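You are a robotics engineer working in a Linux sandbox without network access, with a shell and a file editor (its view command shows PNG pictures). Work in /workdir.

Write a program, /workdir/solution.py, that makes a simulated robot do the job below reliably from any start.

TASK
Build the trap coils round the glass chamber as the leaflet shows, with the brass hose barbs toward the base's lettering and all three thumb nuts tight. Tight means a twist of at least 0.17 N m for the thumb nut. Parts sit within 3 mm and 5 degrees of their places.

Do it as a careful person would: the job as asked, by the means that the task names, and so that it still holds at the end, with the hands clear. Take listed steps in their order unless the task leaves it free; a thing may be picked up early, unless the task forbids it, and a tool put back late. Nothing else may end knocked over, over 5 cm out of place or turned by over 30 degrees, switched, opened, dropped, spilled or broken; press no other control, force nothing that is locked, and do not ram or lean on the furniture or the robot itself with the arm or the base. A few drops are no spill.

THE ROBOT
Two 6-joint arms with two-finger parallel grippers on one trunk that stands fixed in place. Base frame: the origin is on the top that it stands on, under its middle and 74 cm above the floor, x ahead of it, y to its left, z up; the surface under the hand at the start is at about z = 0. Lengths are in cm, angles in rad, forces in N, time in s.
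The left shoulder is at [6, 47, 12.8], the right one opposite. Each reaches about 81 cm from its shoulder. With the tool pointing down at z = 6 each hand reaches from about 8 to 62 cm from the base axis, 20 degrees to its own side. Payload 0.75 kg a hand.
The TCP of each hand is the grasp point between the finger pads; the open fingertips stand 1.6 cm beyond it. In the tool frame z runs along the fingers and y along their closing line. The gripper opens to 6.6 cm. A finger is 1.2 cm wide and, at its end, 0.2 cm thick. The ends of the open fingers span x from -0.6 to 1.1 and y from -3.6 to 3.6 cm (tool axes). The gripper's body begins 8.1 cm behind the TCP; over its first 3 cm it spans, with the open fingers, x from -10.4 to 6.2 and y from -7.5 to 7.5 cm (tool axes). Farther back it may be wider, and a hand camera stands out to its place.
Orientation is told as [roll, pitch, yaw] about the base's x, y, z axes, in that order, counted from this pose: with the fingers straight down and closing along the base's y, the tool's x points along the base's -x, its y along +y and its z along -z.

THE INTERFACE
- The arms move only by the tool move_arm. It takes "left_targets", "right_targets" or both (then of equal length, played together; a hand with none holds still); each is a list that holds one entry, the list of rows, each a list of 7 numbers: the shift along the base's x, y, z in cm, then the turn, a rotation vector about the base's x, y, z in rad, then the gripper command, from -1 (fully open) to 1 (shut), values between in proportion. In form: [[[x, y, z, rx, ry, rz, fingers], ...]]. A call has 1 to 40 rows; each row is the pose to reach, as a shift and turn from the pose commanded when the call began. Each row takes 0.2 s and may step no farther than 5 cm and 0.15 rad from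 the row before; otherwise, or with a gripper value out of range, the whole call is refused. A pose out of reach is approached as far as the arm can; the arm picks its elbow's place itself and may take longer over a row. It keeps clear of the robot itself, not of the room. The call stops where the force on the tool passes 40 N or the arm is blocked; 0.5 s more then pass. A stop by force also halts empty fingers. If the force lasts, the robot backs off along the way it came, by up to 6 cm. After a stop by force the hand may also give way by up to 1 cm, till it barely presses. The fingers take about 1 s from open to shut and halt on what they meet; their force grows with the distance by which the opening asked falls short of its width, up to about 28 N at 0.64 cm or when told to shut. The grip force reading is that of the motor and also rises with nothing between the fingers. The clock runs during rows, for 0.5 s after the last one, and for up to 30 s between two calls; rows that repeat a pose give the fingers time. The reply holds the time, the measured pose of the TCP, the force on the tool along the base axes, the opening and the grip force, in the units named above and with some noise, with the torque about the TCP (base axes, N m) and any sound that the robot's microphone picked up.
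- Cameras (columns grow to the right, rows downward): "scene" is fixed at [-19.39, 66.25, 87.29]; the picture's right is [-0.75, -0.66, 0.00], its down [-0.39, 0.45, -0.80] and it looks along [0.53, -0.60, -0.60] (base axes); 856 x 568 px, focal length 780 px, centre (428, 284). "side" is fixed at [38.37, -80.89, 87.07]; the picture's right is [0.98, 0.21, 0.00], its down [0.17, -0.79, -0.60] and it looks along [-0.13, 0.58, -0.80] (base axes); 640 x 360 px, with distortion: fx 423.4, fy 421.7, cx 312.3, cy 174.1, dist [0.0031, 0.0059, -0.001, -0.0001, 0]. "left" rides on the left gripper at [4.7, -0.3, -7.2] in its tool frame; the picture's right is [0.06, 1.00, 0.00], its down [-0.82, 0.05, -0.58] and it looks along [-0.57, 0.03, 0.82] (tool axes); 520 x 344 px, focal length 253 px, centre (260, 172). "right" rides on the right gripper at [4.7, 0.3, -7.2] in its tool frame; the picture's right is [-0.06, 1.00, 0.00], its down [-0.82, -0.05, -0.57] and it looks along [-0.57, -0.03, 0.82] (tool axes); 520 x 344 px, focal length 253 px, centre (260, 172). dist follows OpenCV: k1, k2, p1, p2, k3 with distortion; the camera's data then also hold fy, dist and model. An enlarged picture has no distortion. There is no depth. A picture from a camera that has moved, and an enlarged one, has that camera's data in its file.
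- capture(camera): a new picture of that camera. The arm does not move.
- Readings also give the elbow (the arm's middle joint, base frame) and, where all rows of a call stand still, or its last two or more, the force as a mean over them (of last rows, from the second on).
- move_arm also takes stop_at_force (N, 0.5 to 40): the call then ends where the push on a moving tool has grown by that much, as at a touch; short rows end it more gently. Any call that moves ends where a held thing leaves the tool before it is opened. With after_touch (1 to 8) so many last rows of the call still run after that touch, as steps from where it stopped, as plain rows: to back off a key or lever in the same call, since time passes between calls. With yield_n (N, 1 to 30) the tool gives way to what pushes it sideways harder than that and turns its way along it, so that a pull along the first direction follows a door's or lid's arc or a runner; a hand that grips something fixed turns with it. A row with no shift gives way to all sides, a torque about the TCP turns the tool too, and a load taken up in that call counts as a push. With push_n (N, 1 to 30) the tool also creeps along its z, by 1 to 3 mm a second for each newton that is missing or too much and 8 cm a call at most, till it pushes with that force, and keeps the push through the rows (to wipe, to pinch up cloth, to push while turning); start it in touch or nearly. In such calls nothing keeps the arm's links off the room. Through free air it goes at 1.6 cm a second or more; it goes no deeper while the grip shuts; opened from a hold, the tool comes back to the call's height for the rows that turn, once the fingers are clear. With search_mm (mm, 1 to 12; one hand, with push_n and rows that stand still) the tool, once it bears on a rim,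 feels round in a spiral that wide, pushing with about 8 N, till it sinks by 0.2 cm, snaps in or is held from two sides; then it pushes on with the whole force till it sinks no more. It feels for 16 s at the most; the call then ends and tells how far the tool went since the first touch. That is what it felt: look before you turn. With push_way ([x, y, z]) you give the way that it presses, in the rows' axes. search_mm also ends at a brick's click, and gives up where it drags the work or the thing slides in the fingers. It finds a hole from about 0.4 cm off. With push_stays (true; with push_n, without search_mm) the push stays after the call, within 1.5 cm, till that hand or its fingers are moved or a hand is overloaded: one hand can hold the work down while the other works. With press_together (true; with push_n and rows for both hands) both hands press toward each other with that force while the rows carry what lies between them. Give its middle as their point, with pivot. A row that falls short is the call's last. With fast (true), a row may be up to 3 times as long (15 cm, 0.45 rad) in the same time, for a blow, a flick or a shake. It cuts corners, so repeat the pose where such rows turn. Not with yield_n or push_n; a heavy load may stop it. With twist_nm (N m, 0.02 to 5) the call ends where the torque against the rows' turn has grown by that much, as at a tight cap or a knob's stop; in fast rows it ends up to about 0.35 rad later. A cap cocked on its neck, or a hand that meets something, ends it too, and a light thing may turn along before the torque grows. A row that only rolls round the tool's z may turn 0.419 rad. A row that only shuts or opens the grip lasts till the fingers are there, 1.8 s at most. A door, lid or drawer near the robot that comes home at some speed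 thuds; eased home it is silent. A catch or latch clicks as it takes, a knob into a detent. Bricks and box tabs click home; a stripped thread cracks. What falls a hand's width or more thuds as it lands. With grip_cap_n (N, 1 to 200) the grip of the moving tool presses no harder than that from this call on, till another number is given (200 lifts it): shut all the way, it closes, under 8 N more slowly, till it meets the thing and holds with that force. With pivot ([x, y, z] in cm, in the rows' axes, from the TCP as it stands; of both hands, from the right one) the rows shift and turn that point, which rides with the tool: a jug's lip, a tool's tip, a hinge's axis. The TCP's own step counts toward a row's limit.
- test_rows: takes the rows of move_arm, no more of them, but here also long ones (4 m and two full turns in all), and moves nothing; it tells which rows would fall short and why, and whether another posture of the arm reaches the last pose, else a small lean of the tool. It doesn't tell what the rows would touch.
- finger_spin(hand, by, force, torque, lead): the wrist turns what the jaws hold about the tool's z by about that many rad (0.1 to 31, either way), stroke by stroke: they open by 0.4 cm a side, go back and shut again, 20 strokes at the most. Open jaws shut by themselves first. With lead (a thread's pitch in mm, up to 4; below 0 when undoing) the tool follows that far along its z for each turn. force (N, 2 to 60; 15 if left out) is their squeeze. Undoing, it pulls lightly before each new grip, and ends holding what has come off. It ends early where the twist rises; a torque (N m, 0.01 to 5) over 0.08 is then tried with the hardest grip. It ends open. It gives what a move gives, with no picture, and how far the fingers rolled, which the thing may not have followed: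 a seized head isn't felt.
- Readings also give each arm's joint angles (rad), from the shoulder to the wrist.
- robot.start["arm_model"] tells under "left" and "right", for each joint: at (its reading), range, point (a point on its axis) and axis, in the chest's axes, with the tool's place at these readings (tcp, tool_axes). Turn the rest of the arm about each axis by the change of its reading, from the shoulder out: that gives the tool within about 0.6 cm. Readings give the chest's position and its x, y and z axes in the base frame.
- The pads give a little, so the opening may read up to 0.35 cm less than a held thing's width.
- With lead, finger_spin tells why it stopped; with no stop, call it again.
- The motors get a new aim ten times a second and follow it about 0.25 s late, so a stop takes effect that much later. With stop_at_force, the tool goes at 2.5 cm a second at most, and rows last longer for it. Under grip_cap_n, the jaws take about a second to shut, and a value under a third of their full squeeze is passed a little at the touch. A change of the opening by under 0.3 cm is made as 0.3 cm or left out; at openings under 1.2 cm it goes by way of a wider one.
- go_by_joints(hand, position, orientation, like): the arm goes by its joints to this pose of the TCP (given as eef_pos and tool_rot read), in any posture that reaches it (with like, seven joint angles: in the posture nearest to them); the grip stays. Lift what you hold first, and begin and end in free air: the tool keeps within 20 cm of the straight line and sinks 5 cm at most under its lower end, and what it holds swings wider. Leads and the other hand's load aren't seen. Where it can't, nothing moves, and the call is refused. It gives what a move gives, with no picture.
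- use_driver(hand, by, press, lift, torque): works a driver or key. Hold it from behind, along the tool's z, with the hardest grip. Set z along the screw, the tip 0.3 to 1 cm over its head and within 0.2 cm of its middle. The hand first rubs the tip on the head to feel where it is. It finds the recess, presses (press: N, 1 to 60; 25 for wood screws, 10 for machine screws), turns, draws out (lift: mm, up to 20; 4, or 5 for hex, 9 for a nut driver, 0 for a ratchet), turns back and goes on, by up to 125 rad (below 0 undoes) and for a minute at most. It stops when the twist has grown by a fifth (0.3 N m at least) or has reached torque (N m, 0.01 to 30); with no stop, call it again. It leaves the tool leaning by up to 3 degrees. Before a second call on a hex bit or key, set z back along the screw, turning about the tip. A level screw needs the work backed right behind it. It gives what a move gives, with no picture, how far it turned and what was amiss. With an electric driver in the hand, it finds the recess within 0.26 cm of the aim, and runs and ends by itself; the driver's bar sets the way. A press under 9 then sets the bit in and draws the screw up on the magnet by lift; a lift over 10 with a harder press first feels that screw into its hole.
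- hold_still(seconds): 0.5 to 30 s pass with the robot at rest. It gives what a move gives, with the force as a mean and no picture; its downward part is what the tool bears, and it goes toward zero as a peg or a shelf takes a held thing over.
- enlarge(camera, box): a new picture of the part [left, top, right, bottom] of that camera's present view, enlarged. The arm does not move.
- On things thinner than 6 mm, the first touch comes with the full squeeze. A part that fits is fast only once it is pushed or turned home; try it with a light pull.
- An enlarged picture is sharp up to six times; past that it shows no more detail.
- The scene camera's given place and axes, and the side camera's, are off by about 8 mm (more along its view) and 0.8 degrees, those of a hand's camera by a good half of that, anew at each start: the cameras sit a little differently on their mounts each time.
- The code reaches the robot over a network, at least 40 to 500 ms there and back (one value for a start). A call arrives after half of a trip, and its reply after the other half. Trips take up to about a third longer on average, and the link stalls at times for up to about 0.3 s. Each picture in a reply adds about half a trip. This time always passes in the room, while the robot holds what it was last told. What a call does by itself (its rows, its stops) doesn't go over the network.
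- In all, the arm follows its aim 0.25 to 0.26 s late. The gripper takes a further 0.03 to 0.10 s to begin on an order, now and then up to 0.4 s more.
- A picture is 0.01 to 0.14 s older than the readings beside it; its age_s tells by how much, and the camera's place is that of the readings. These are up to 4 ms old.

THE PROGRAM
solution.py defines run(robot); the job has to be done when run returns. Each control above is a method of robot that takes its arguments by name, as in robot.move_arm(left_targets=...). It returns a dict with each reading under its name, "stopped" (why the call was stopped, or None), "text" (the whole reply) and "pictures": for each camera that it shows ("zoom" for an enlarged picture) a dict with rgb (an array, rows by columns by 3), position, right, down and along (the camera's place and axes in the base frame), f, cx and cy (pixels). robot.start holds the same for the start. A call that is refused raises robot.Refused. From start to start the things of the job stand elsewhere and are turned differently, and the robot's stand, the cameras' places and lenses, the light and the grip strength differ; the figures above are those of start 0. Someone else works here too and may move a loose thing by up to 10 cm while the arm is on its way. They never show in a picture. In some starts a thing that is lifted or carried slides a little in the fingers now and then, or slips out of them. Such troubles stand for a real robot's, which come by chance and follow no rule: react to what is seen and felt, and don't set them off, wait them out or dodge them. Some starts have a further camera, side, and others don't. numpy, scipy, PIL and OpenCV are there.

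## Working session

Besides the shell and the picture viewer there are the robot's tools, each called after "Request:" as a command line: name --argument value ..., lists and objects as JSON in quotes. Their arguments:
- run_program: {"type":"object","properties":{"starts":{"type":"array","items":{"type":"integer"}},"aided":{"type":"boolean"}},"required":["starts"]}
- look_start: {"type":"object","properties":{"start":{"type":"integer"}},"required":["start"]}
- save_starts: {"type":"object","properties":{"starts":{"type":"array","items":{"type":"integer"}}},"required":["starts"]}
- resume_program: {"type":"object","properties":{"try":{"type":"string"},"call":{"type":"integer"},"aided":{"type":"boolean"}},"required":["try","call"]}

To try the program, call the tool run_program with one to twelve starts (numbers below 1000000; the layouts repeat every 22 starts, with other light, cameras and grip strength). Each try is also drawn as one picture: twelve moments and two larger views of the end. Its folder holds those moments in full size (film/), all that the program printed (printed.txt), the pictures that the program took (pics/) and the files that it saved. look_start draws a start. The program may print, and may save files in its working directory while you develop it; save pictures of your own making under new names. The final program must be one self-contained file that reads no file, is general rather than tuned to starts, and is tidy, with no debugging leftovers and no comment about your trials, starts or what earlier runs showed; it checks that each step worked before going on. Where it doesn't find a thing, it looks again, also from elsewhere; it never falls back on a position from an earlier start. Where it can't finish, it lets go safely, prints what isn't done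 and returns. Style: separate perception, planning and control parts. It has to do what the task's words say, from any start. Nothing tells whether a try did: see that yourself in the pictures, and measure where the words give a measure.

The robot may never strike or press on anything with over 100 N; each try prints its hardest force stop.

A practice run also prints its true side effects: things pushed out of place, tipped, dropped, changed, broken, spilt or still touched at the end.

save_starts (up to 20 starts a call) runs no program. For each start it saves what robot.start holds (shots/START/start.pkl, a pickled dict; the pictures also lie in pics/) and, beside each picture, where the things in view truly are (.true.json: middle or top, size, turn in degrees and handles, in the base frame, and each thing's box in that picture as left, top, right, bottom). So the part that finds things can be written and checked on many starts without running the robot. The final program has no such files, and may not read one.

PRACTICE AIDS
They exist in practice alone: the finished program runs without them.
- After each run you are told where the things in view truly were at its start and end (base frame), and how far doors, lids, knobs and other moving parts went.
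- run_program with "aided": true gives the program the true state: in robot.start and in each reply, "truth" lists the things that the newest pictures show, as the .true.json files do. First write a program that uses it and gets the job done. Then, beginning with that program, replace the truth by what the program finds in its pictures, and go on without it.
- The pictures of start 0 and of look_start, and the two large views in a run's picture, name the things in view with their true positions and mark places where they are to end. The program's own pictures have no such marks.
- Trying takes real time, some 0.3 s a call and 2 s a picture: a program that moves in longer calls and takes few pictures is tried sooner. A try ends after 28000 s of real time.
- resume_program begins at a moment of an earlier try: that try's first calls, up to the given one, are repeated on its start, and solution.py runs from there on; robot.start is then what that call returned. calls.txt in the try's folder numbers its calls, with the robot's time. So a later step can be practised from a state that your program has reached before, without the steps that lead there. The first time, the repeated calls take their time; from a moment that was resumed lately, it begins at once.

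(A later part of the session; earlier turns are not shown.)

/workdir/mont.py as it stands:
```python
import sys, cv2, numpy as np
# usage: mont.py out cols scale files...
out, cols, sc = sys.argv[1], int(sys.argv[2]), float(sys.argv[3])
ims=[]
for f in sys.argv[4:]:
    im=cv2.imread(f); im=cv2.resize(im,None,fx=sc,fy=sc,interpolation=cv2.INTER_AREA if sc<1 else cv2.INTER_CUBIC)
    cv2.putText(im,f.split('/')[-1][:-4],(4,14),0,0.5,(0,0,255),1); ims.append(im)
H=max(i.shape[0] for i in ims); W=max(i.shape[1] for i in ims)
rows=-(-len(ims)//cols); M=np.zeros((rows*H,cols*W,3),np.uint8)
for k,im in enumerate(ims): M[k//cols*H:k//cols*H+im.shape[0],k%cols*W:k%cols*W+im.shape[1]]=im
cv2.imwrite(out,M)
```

View /tmp/a.png

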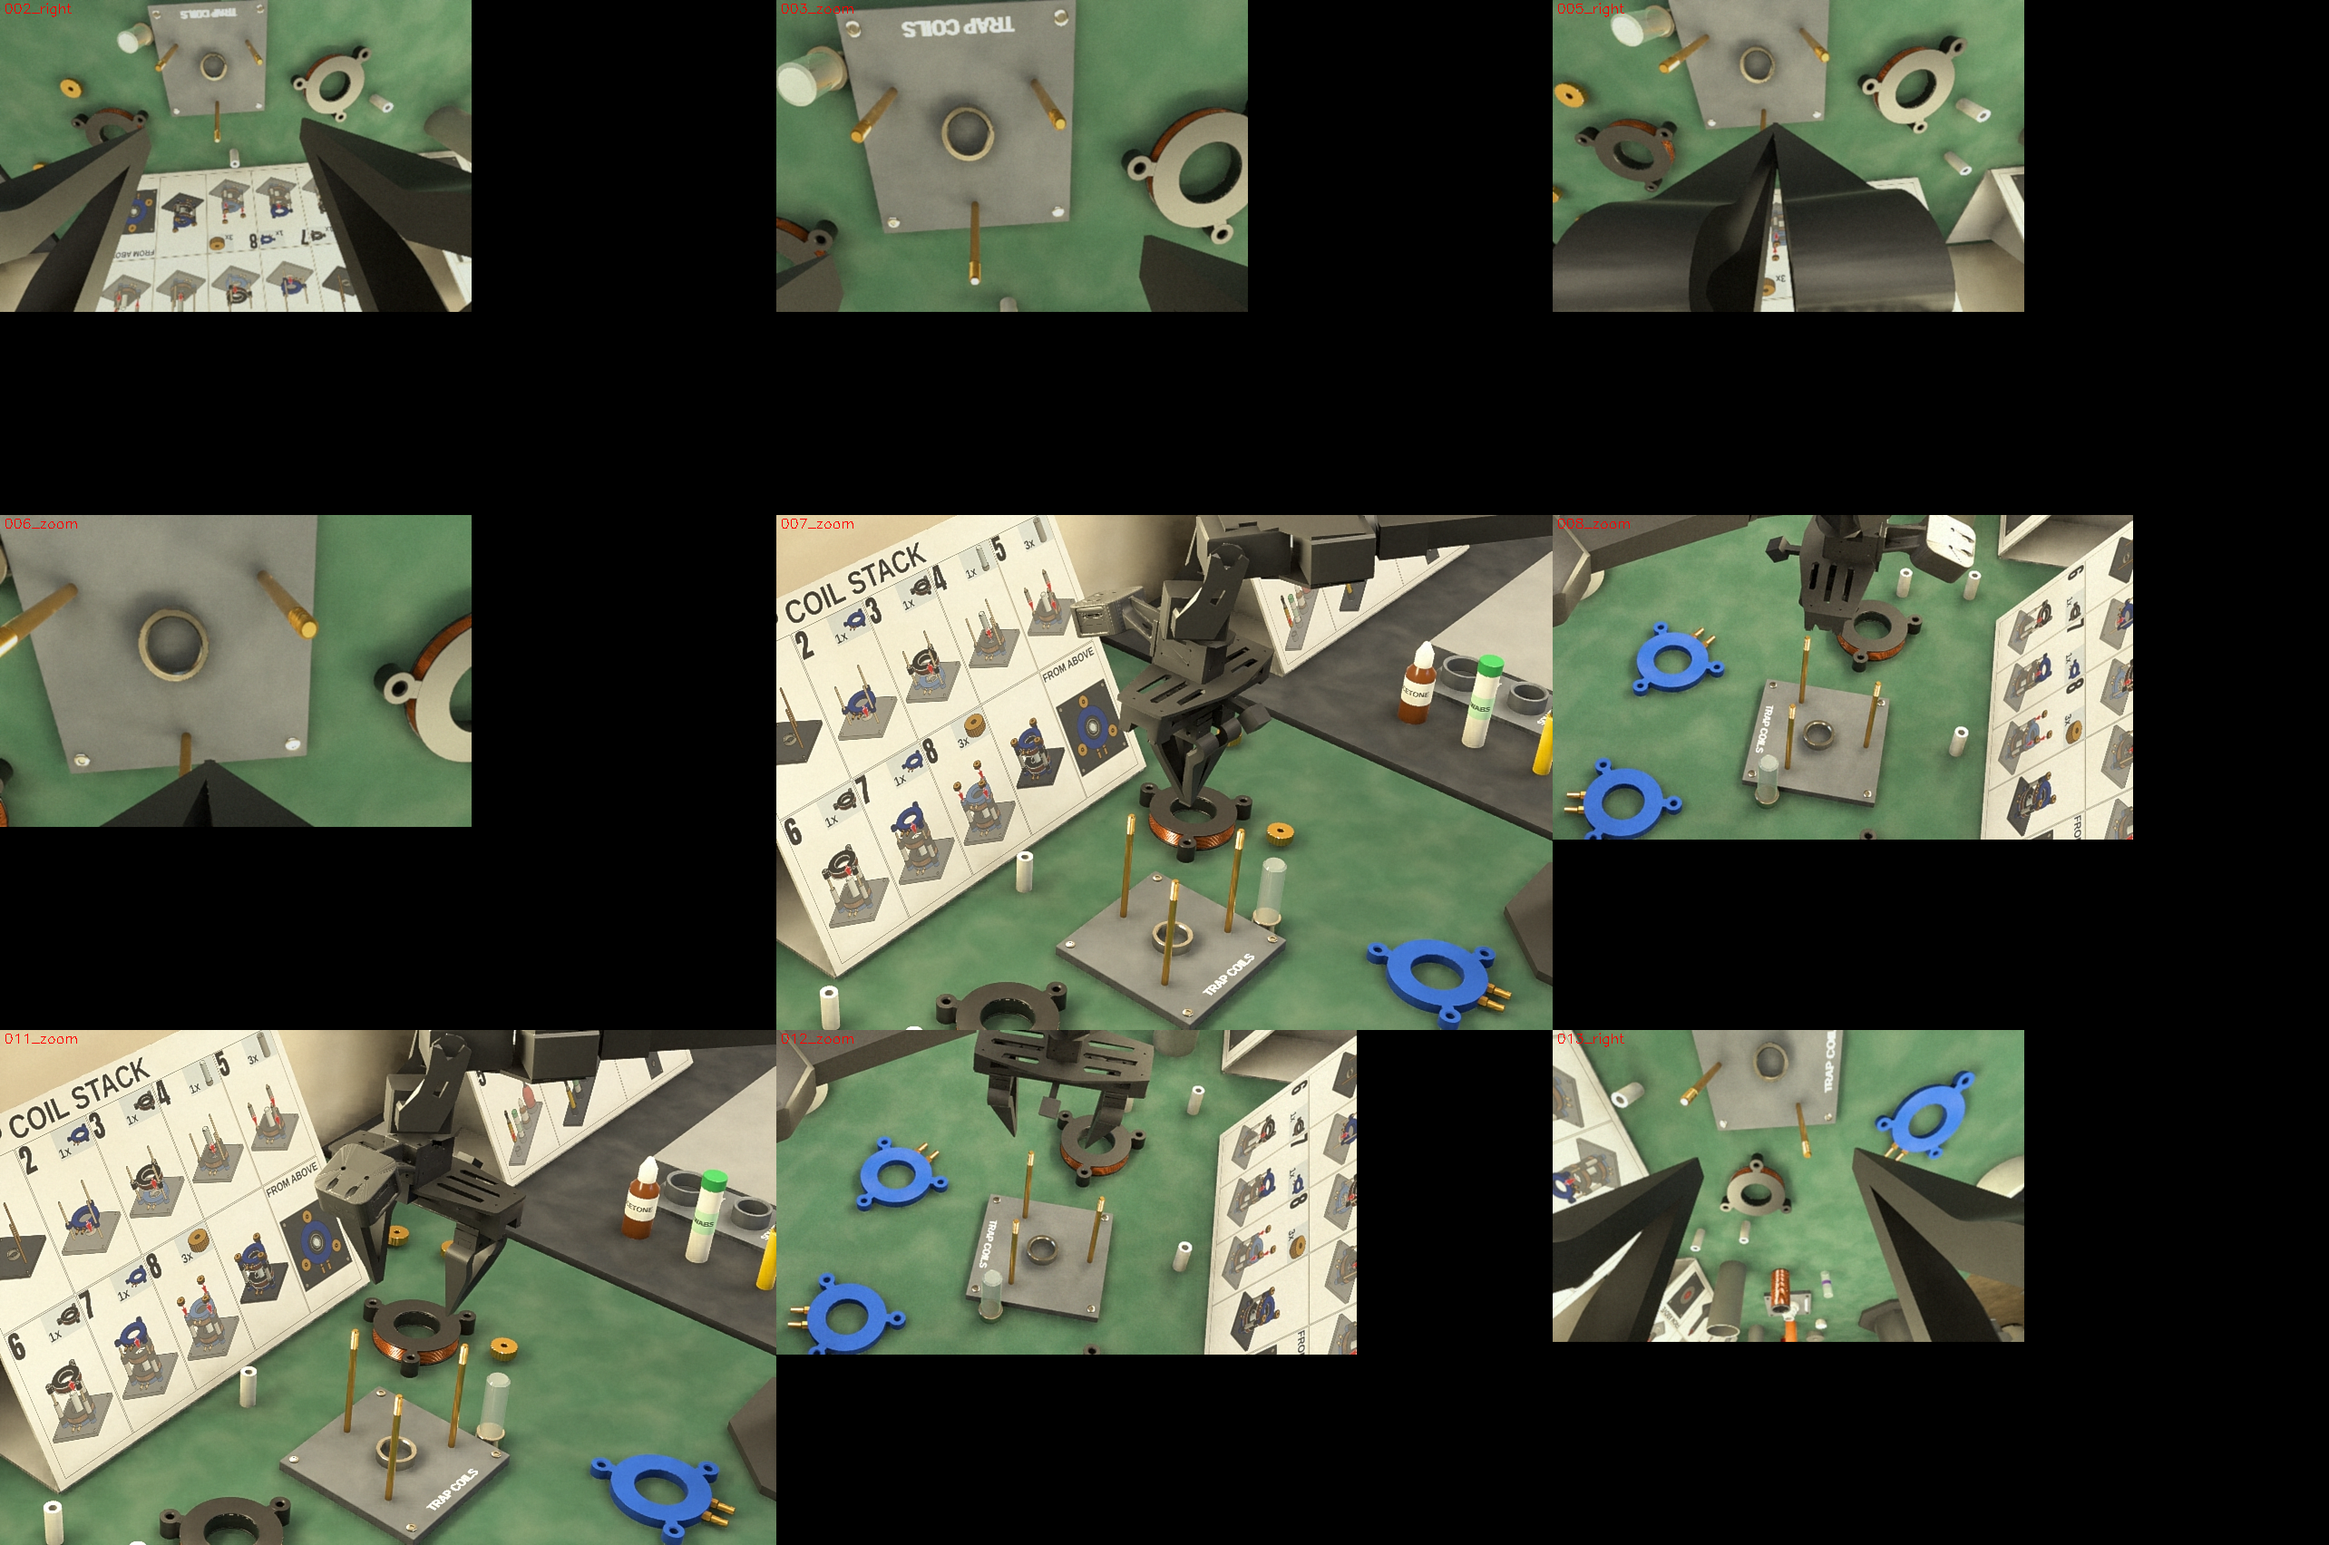

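```bash
cd /workdir; mkdir -p dev; cat > dev/basic.py <<'EOF'
import numpy as np, cv2, time, os, sys, pickle
from scipy.spatial.transform import Rotation as Rot
R0=np.diag([-1.,1,-1])
def pose(r,h='right'):
    return np.array(r[h+'_eef_pos']), Rot.from_euler('xyz',r[h+'_tool_rot']).as_matrix()@R0
def proj(pic,P):
    d=np.asarray(P,float)-pic['position']
    z=d@pic['along']
    return np.stack([pic['cx']+pic['f']*(d@pic['right'])/z, pic['cy']+pic['f']*(d@pic['down'])/z],-1)
class A:
    def __init__(s,robot,h='right'):
        s.robot=robot;s.h=h;s.p,s.R=pose(robot.start,h);s.g=-1;s.r=robot.start;s.log=[]
    def go(s,p,rpy=None,g=None,R=None,hold=2,step=3,quiet=False,**k):
        if g is not None:s.g=g
        if R is None: R=Rot.from_euler('xyz',rpy).as_matrix()@R0 if rpy is not None else s.R
        d=np.array(p)-s.p; w=Rot.from_matrix(R@s.R.T).as_rotvec()
        n=int(max(1,np.ceil(np.linalg.norm(d)/step),np.ceil(np.linalg.norm(w)/.14)))
        rows=[[float(x) for x in list(d*(i+1)/n)+list(w*(i+1)/n)+[s.g]] for i in range(n)]
        rows+= [rows[-1]]*hold
        r=s.robot.move_arm(**{s.h+'_targets':[rows]},**k)
        s.p=np.array(p,float);s.R=R;s.r=r
        h=s.h
        if not quiet: print('cmd',np.round(p,2),rpy,'->',r[h+'_eef_pos'],r[h+'_tool_rot'],r[h+'_contact_force'],r[h+'_gripper_width'],r['stopped'],r['clock'])
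        return r
    def cap(s,cam=None):
        cam=cam or s.h
        p=s.robot.capture(camera=cam)['pictures'][cam]; s.log.append((cam,p,{k:v for k,v in s.r.items() if k not in('pictures','truth')})); return p
    def zoom(s,P,z,cam=None,pic=None):
        cam=cam or s.h
        pic=pic or s.cap(cam)
        H,W=pic['rgb'].shape[:2]
        u,v=proj(pic,P); w,h=W/z/2,H/z/2
        u=np.clip(u,w,W-w);v=np.clip(v,h,H-h)
        p=s.robot.enlarge(camera=cam,box=[float(u-w),float(v-h),float(u+w),float(v+h)])['pictures']['zoom']
        s.log.append((cam+'z',p,{k:v for k,v in s.r.items() if k not in('pictures','truth')}))
        return p
    def save(s,n='log.pkl'):
        pickle.dump(s.log,open(n,'wb'))
EOF
cat > solution.py <<'EOF'
import sys; sys.path.insert(0,'/workdir/dev')
from basic import *
def run(robot):
    a=A(robot)
    sc=robot.start['pictures']['scene']; sd=robot.start['pictures']['side']
    for P,z in (([35,-18,5],5.5),([16.7,-11.2,.5],8),([38.4,-2.9,.9],8),([33,-32,2],8)):
        a.zoom(P,z,'scene',sc)
    a.zoom([35,-18,5],6,'side',sd)
    a.go([36,-18,22],[0,0,0])
    # top views
    for P in ([16.7,-11.2,.5],[38.4,-2.9,.9]):
        a.go([P[0],P[1],22],[0,0,0.9])
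        a.go([P[0]-1,P[1]-1,11],[0,0.3,0.9])
        a.zoom(P,1.6)
        a.go([P[0]-3,P[1]-3,16],[0,0,0.9])
    a.go([36,-30,22],[0,0,0])
    a.go([36.6,-38.2,12],[0,0,0])
    a.go([32.6,-38.2,6],[0,-0.3,0])
    a.zoom([36.6,-38.2,.7],4)
    a.go([30,-38,14],[0,0,1.3])
    a.go([29,-35,8],[0,-0.3,1.3])
    a.zoom([30.7,-27,3.5],2)
    a.go([30,-38,22],[0,0,0])
    a.go([45,-17,18],[0,0,0])
    a.go([45,-17,16],[0,-.2,0])
    a.zoom([49.6,-16.7,2],6)
    a.go([39,-18,18],[0,0,0])
    a.zoom([35,-18,1],2)
    a.go([33,-18,16],[0,-0.3,0])
    p=a.cap()
    a.zoom([40.5,-18,11.5],6,pic=p)
    a.save()
EOF
```

```text
(no output)
```

Request:
run_program --starts '[0]'

```text
start 0: the program ran to its end; ended at 40 s after 36 calls; force stops 0; side effects: none; picture: runs/004_start0/film.png
truly, at the start (base frame, cm): cooling plate middle [16.7, -11.2, 0.5], turned 150.0 degrees; magnet coil middle [38.4, -2.9, 0.9], turned 172.0 degrees; cooling plate middle [16.4, -30.9, 0.5], turned -80.0 degrees; magnet coil middle [45.2, -34.7, 0.9], turned -90.0 degrees; glass trap chamber middle [30.7, -27.0, 3.5], turned -97.0 degrees; spacer middle [41.4, 5.7, 1.8], turned 166.0 degrees; spacer middle [49.5, 6.9, 1.8], turned -164.0 degrees; spacer middle [49.6, -16.7, 1.8], turned 144.0 degrees; thumb nut middle [49.7, -48.7, 0.7], turned 9.0 degrees; thumb nut middle [36.6, -38.2, 0.7], turned 102.0 degrees; thumb nut middle [55.6, -47.1, 0.7], turned 87.0 degrees; heater sleeve middle [35.8, 47.8, 2.9], turned -90.0 degrees; narrow shield tube middle [45.8, 50.3, 4.5], turned -90.0 degrees; wide shield lid middle [28.8, 57.3, 0.8], turned -90.0 degrees; vapour cell middle [27.3, 22.8, 2.5], turned -90.0 degrees; copper solenoid middle [36.8, 21.8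, 3.8], turned -90.0 degrees
truly, at the end (base frame, cm): cooling plate middle [16.7, -11.2, 0.5], turned 150.0 degrees; magnet coil middle [38.4, -2.9, 0.9], turned 172.0 degrees; cooling plate middle [16.4, -30.9, 0.5], turned -80.0 degrees; magnet coil middle [45.2, -34.7, 0.9], turned -90.0 degrees; glass trap chamber middle [30.7, -27.0, 3.5], turned -97.0 degrees; spacer middle [41.4, 5.7, 1.8], turned 166.0 degrees; spacer middle [49.5, 6.9, 1.8], turned -164.0 degrees; spacer middle [49.6, -16.7, 1.8], turned 144.0 degrees; thumb nut middle [49.7, -48.7, 0.7], turned 9.0 degrees; thumb nut middle [36.6, -38.2, 0.7], turned 102.0 degrees; thumb nut middle [55.6, -47.1, 0.7], turned 87.0 degrees; heater sleeve middle [35.8, 47.8, 2.9], turned -90.0 degrees; leaflet middle [62.5, -18.0, 13.3], turned -90.0 degrees; narrow shield tube middle [45.8, 50.3, 4.5], turned -90.0 degrees; wide shield lid middle [28.8, 57.3, 0.8], turned -90.0 degrees; vapour cell middle [27.3, 22.8, 2.5], turned -90.0 degrees
cmd [ 36 -18  22] [0, 0, 0] -> [36.0, -18.32, 21.64] [-0.005, 0.004, -0.003] [-1.6, -0.9, 0.0] 6.6 None 3.6
cmd [ 16.7 -11.2  22. ] [0, 0, 0.9] -> [17.01, -11.16, 21.33] [0.0, 0.016, 0.894] [2.1, 4.6, 1.5] 6.6 None 6.0
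cmd [ 15.7 -12.2  11. ] [0, 0.3, 0.9] -> [15.5, -12.43, 10.95] [0.002, 0.296, 0.901] [-0.7, -0.4, 1.0] 6.6 None 7.8
cmd [ 13.7 -14.2  16. ] [0, 0, 0.9] -> [13.68, -14.4, 15.67] [0.0, 0.012, 0.899] [1.8, 5.0, 0.8] 6.6 None 9.8
cmd [38.4 -2.9 22. ] [0, 0, 0.9] -> [37.0, -3.44, 21.02] [0.007, 0.007, 0.897] [0.0, -1.3, 0.4] 6.6 None 12.7
cmd [37.4 -3.9 11. ] [0, 0.3, 0.9] -> [36.11, -4.37, 10.42] [0.007, 0.295, 0.899] [-0.1, 0.0, 1.1] 6.6 None 14.5
cmd [35.4 -5.9 16. ] [0, 0, 0.9] -> [34.01, -7.05, 13.58] [0.005, 0.045, 0.897] [0.7, 0.7, -2.5] 6.6 None 16.7
cmd [ 36 -30  22] [0, 0, 0] -> [34.79, -30.41, 21.33] [0.0, 0.007, 0.01] [3.7, 3.7, 1.9] 6.6 None 19.5
cmd [ 36.6 -38.2  12. ] [0, 0, 0] -> [35.26, -38.78, 12.16] [0.007, -0.007, 0.002] [-0.3, 0.0, 2.0] 6.6 None 21.5
cmd [ 32.6 -38.2   6. ] [0, -0.3, 0] -> [31.2, -39.01, 5.7] [0.004, -0.295, 0.0] [4.1, 0.9, -0.9] 6.6 None 23.2
cmd [ 30 -38  14] [0, 0, 1.3] -> [28.3, -38.95, 13.64] [0.021, -0.004, 1.286] [-3.7, -1.4, -1.7] 6.6 None 26.6
cmd [ 29 -35   8] [0, -0.3, 1.3] -> [27.4, -35.49, 7.95] [0.017, -0.309, 1.304] [1.5, 0.9, 1.9] 6.6 None 28.2
cmd [ 30 -38  22] [0, 0, 0] -> [28.52, -38.77, 21.49] [0.004, 0.003, -0.004] [-3.9, -1.7, -3.0] 6.6 None 31.6
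cmd [ 45 -17  18] [0, 0, 0] -> [43.74, -18.07, 17.23] [-0.005, 0.005, -0.002] [-6.5, -5.6, -3.1] 6.6 None 34.4
cmd [ 45 -17  16] [0, -0.2, 0] -> [43.81, -17.69, 14.57] [-0.007, -0.185, 0.005] [6.0, 5.5, 0.5] 6.6 None 35.8
cmd [ 39 -18  18] [0, 0, 0] -> [38.03, -18.91, 16.8] [-0.014, 0.009, -0.009] [3.2, 2.3, -0.8] 6.6 None 37.8
cmd [ 33 -18  16] [0, -0.3, 0] -> [31.99, -18.8, 15.06] [-0.01, -0.293, 0.002] [4.0, 3.4, 1.1] 6.6 None 39.8
```

```bash
cd /workdir/runs/004_start0/pics; ls *zoom.png; python3 /workdir/mont.py /tmp/a.png 2 1 00[1-4]_zoom.png;  python3 /workdir/mont.py /tmp/b.png 3 1.25 $(ls *zoom.png | tail -n +5)
```

```text
001_zoom.png
002_zoom.png
003_zoom.png
004_zoom.png
005_zoom.png
011_zoom.png
017_zoom.png
024_zoom.png
029_zoom.png
035_zoom.png
039_zoom.png
042_zoom.png
```

View /tmp/a.png

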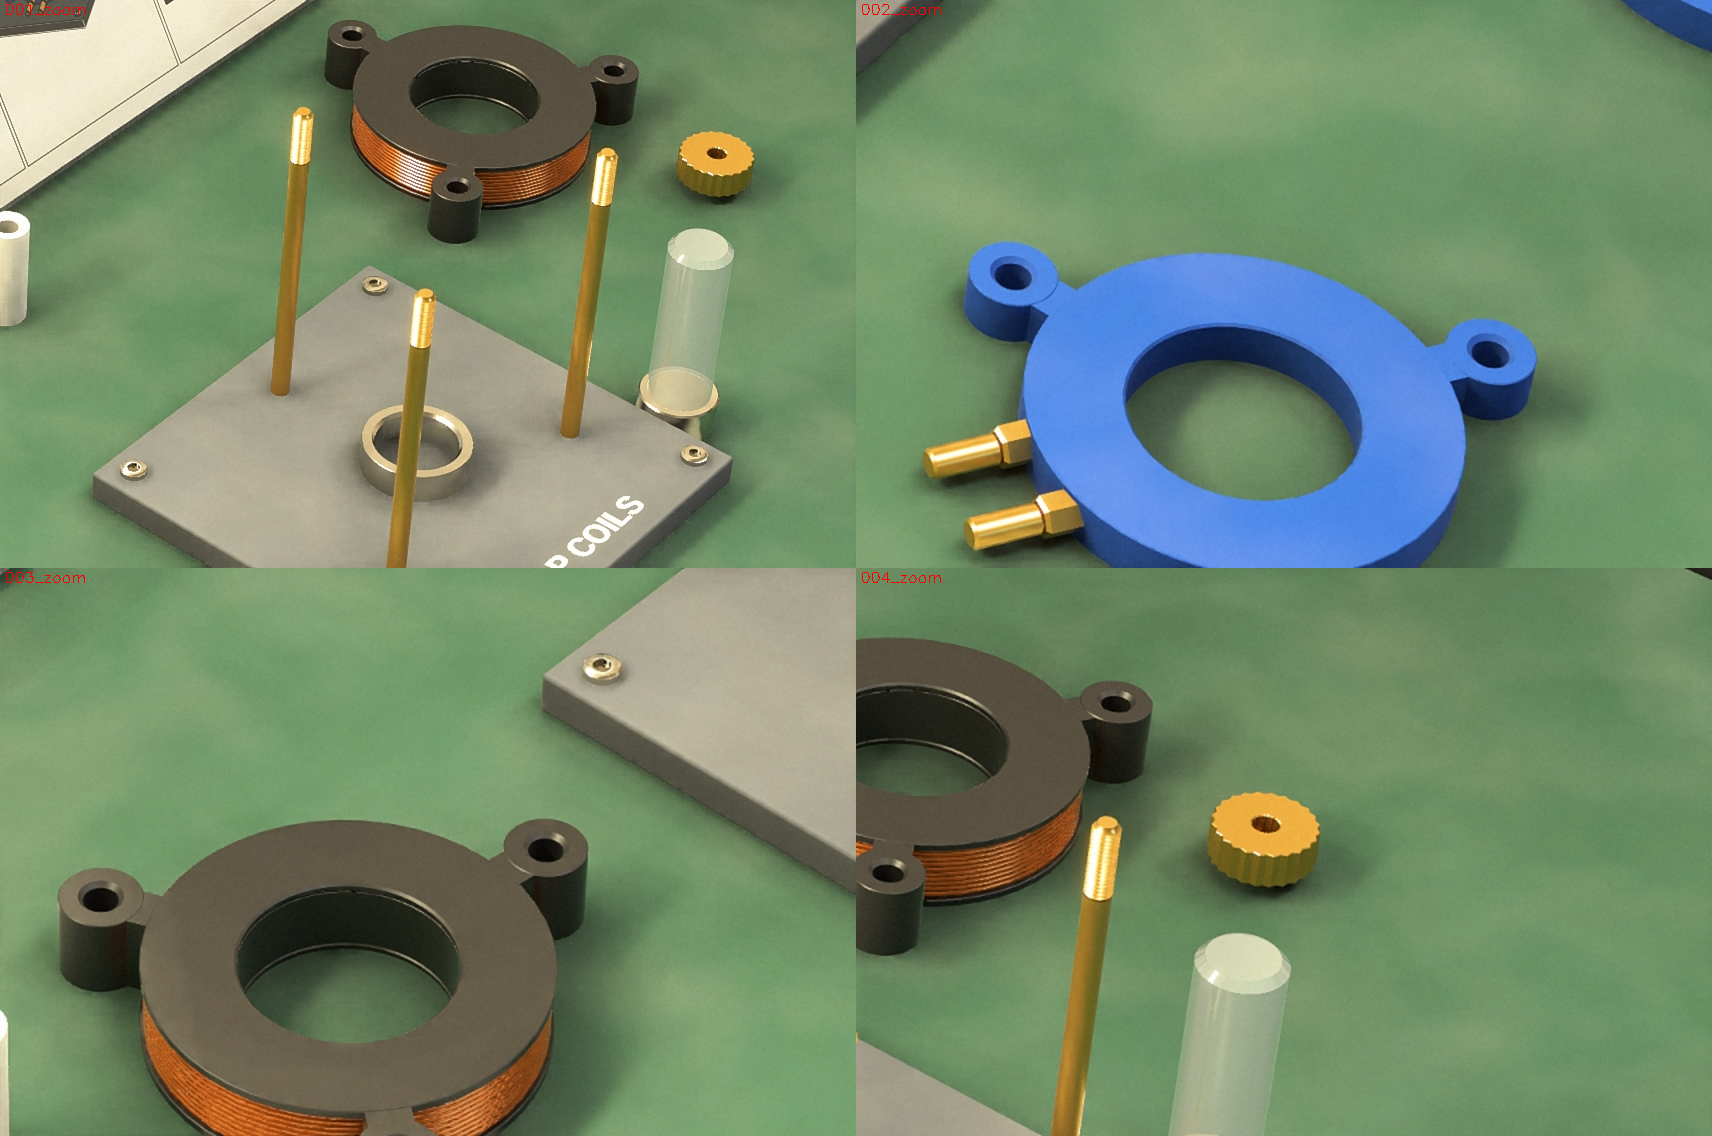

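View /tmp/b.png

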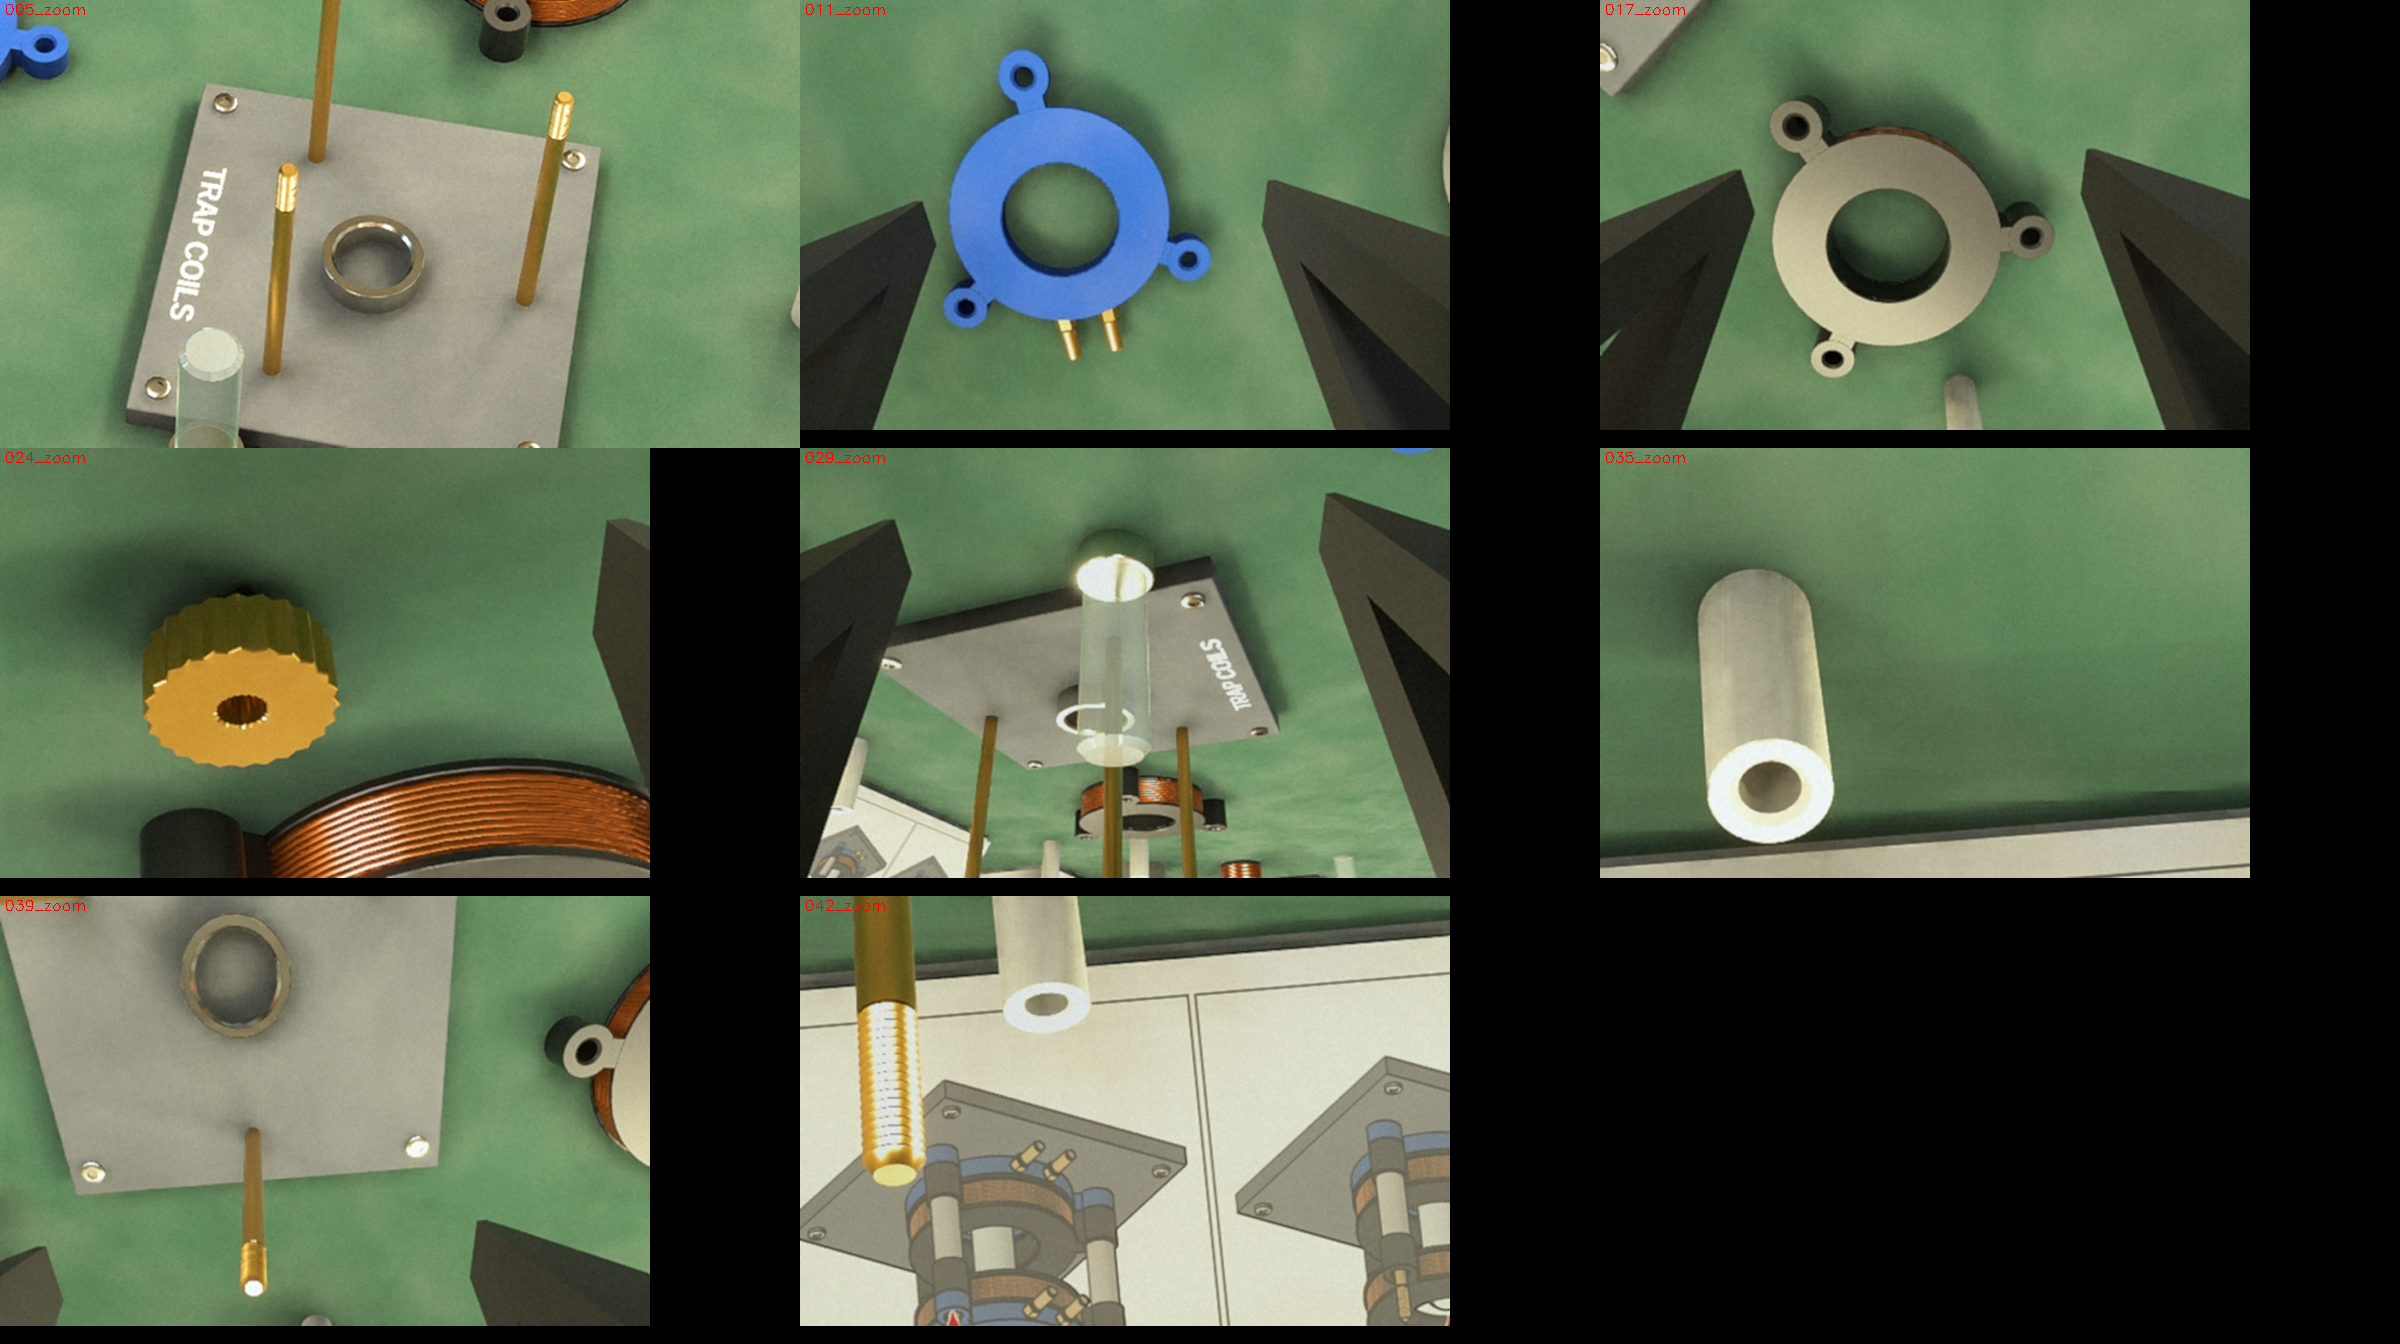

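```bash
cd /workdir; cat > dev/kin.py <<'EOF'
import numpy as np
from scipy.spatial.transform import Rotation as Rot
def Rz(a): c,s=np.cos(a),np.sin(a); return np.array([[c,-s,0],[s,c,0],[0,0,1.]])
def Ry(a): c,s=np.cos(a),np.sin(a); return np.array([[c,0,s],[0,1.,0],[-s,0,c]])
def H(R=np.eye(3),p=(0,0,0)):
    T=np.eye(4);T[:3,:3]=R;T[:3,3]=p;return T
SH={'right':np.array([6,-47,12.8]),'left':np.array([6,47,12.8])}
LT=19.97
def frames(a,h='right'):
    T=H(Rz(a[0]),SH[h]); F=[T]
    T=T@H(Ry(a[1]));F.append(T)
    T=T@H(Ry(a[2]),(6,0,30));F.append(T)
    T=T@H(Rz(a[3]),(0,0,20));F.append(T)
    T=T@H(Ry(a[4]),(0,0,10));F.append(T)
    T=T@H(Rz(a[5]),(0,0,10.47));F.append(T)
    T=T@H(p=(0,0,LT-10.47));F.append(T)
    return F
def fk(a,h='right'): return frames(a,h)[-1]
def ik(T,h='right'):
    w=T[:3,3]-LT*T[:3,2]-SH[h]
    a1=np.arctan2(w[1],w[0]); r=np.hypot(w[0],w[1]); d=np.hypot(r,w[2])
    L1=np.hypot(6,30);L2=30;b=np.arctan2(6,30)
    c=(d*d-L1*L1-L2*L2)/(2*L1*L2)
    if abs(c)>1: return None
    e=np.arccos(c); a3=e+b
    a2=np.arctan2(r,w[2])-np.arctan2(L2*np.sin(e),L1+L2*np.cos(e))-b
    M=(Rz(a1)@Ry(a2+a3)).T@T[:3,:3]
    a5=np.arccos(np.clip(M[2,2],-1,1)); a4=np.arctan2(M[1,2],M[0,2]); a6=np.arctan2(M[2,1],-M[2,0])
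    return np.array([a1,a2,a3,a4,a5,a6])
EOF
cat > solution.py <<'EOF'
import sys; sys.path.insert(0,'/workdir/dev')
from basic import *
from kin import *
def run(robot):
    a=A(robot)
    rng=np.random.default_rng(1)
    a.go([40,-30,30],[0,0,0])
    a.go([45,-18,24],[0,-.35,0])
    p=a.cap()
    for y in (-33,-25.5,-18,-10.5,-3):
        a.zoom([58,y,7],3,pic=p)
    a.go([35,-18,28],[0,0,0])
    a.log=[]
    n=0
    while n<60:
        yaw=rng.uniform(-2.0,3.0) if n%3==0 else (yaw if n else 0)+rng.uniform(-.3,.3)
        R=Rot.from_euler('xyz',[rng.normal()*.12,rng.normal()*.2+.1,yaw]).as_matrix()@R0
        dist=rng.uniform(22,38)
        d=R@np.array([-.45+rng.normal()*.15,rng.normal()*.25,.85]); d/=np.linalg.norm(d)
        cam=np.array([35,-18,2])-d*dist
        p=cam-R@np.array([4.7,.3,-7.2])
        q=ik(H(R,p))
        if q is None or q[2]<.55 or p[2]<16 or p[0]>42 or abs(q[5])>2.9 or q[4]>2.1 or np.hypot(p[0],p[1])<24: continue
        q0=ik(H(a.R,a.p))
        # joint space path
        m=int(np.ceil(np.abs(q-q0).max()/.1))+3
        rows=[]
        for i in range(m):
            T=fk(q0+(q-q0)*(i+1)/m)
            rows.append([float(x) for x in list(T[:3,3]-a.p)+list(Rot.from_matrix(T[:3,:3]@a.R.T).as_rotvec())+[-1]])
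        if m>37 or np.abs(q-q0).max()>2.8 or min(a.p[2]+r[2] for r in rows)<15.5: continue
        try: a.r=robot.move_arm(right_targets=[rows+[rows[-1]]*2])
        except robot.Refused as e: print('refused',e); continue
        a.p,a.R=p,R
        a.r['cmd']=H(R,p)
        print(n,np.round(p,2),a.r['right_eef_pos'],a.r['stopped'])
        a.cap(); n+=1
    a.save()
EOF
```

```text
(no output)
```

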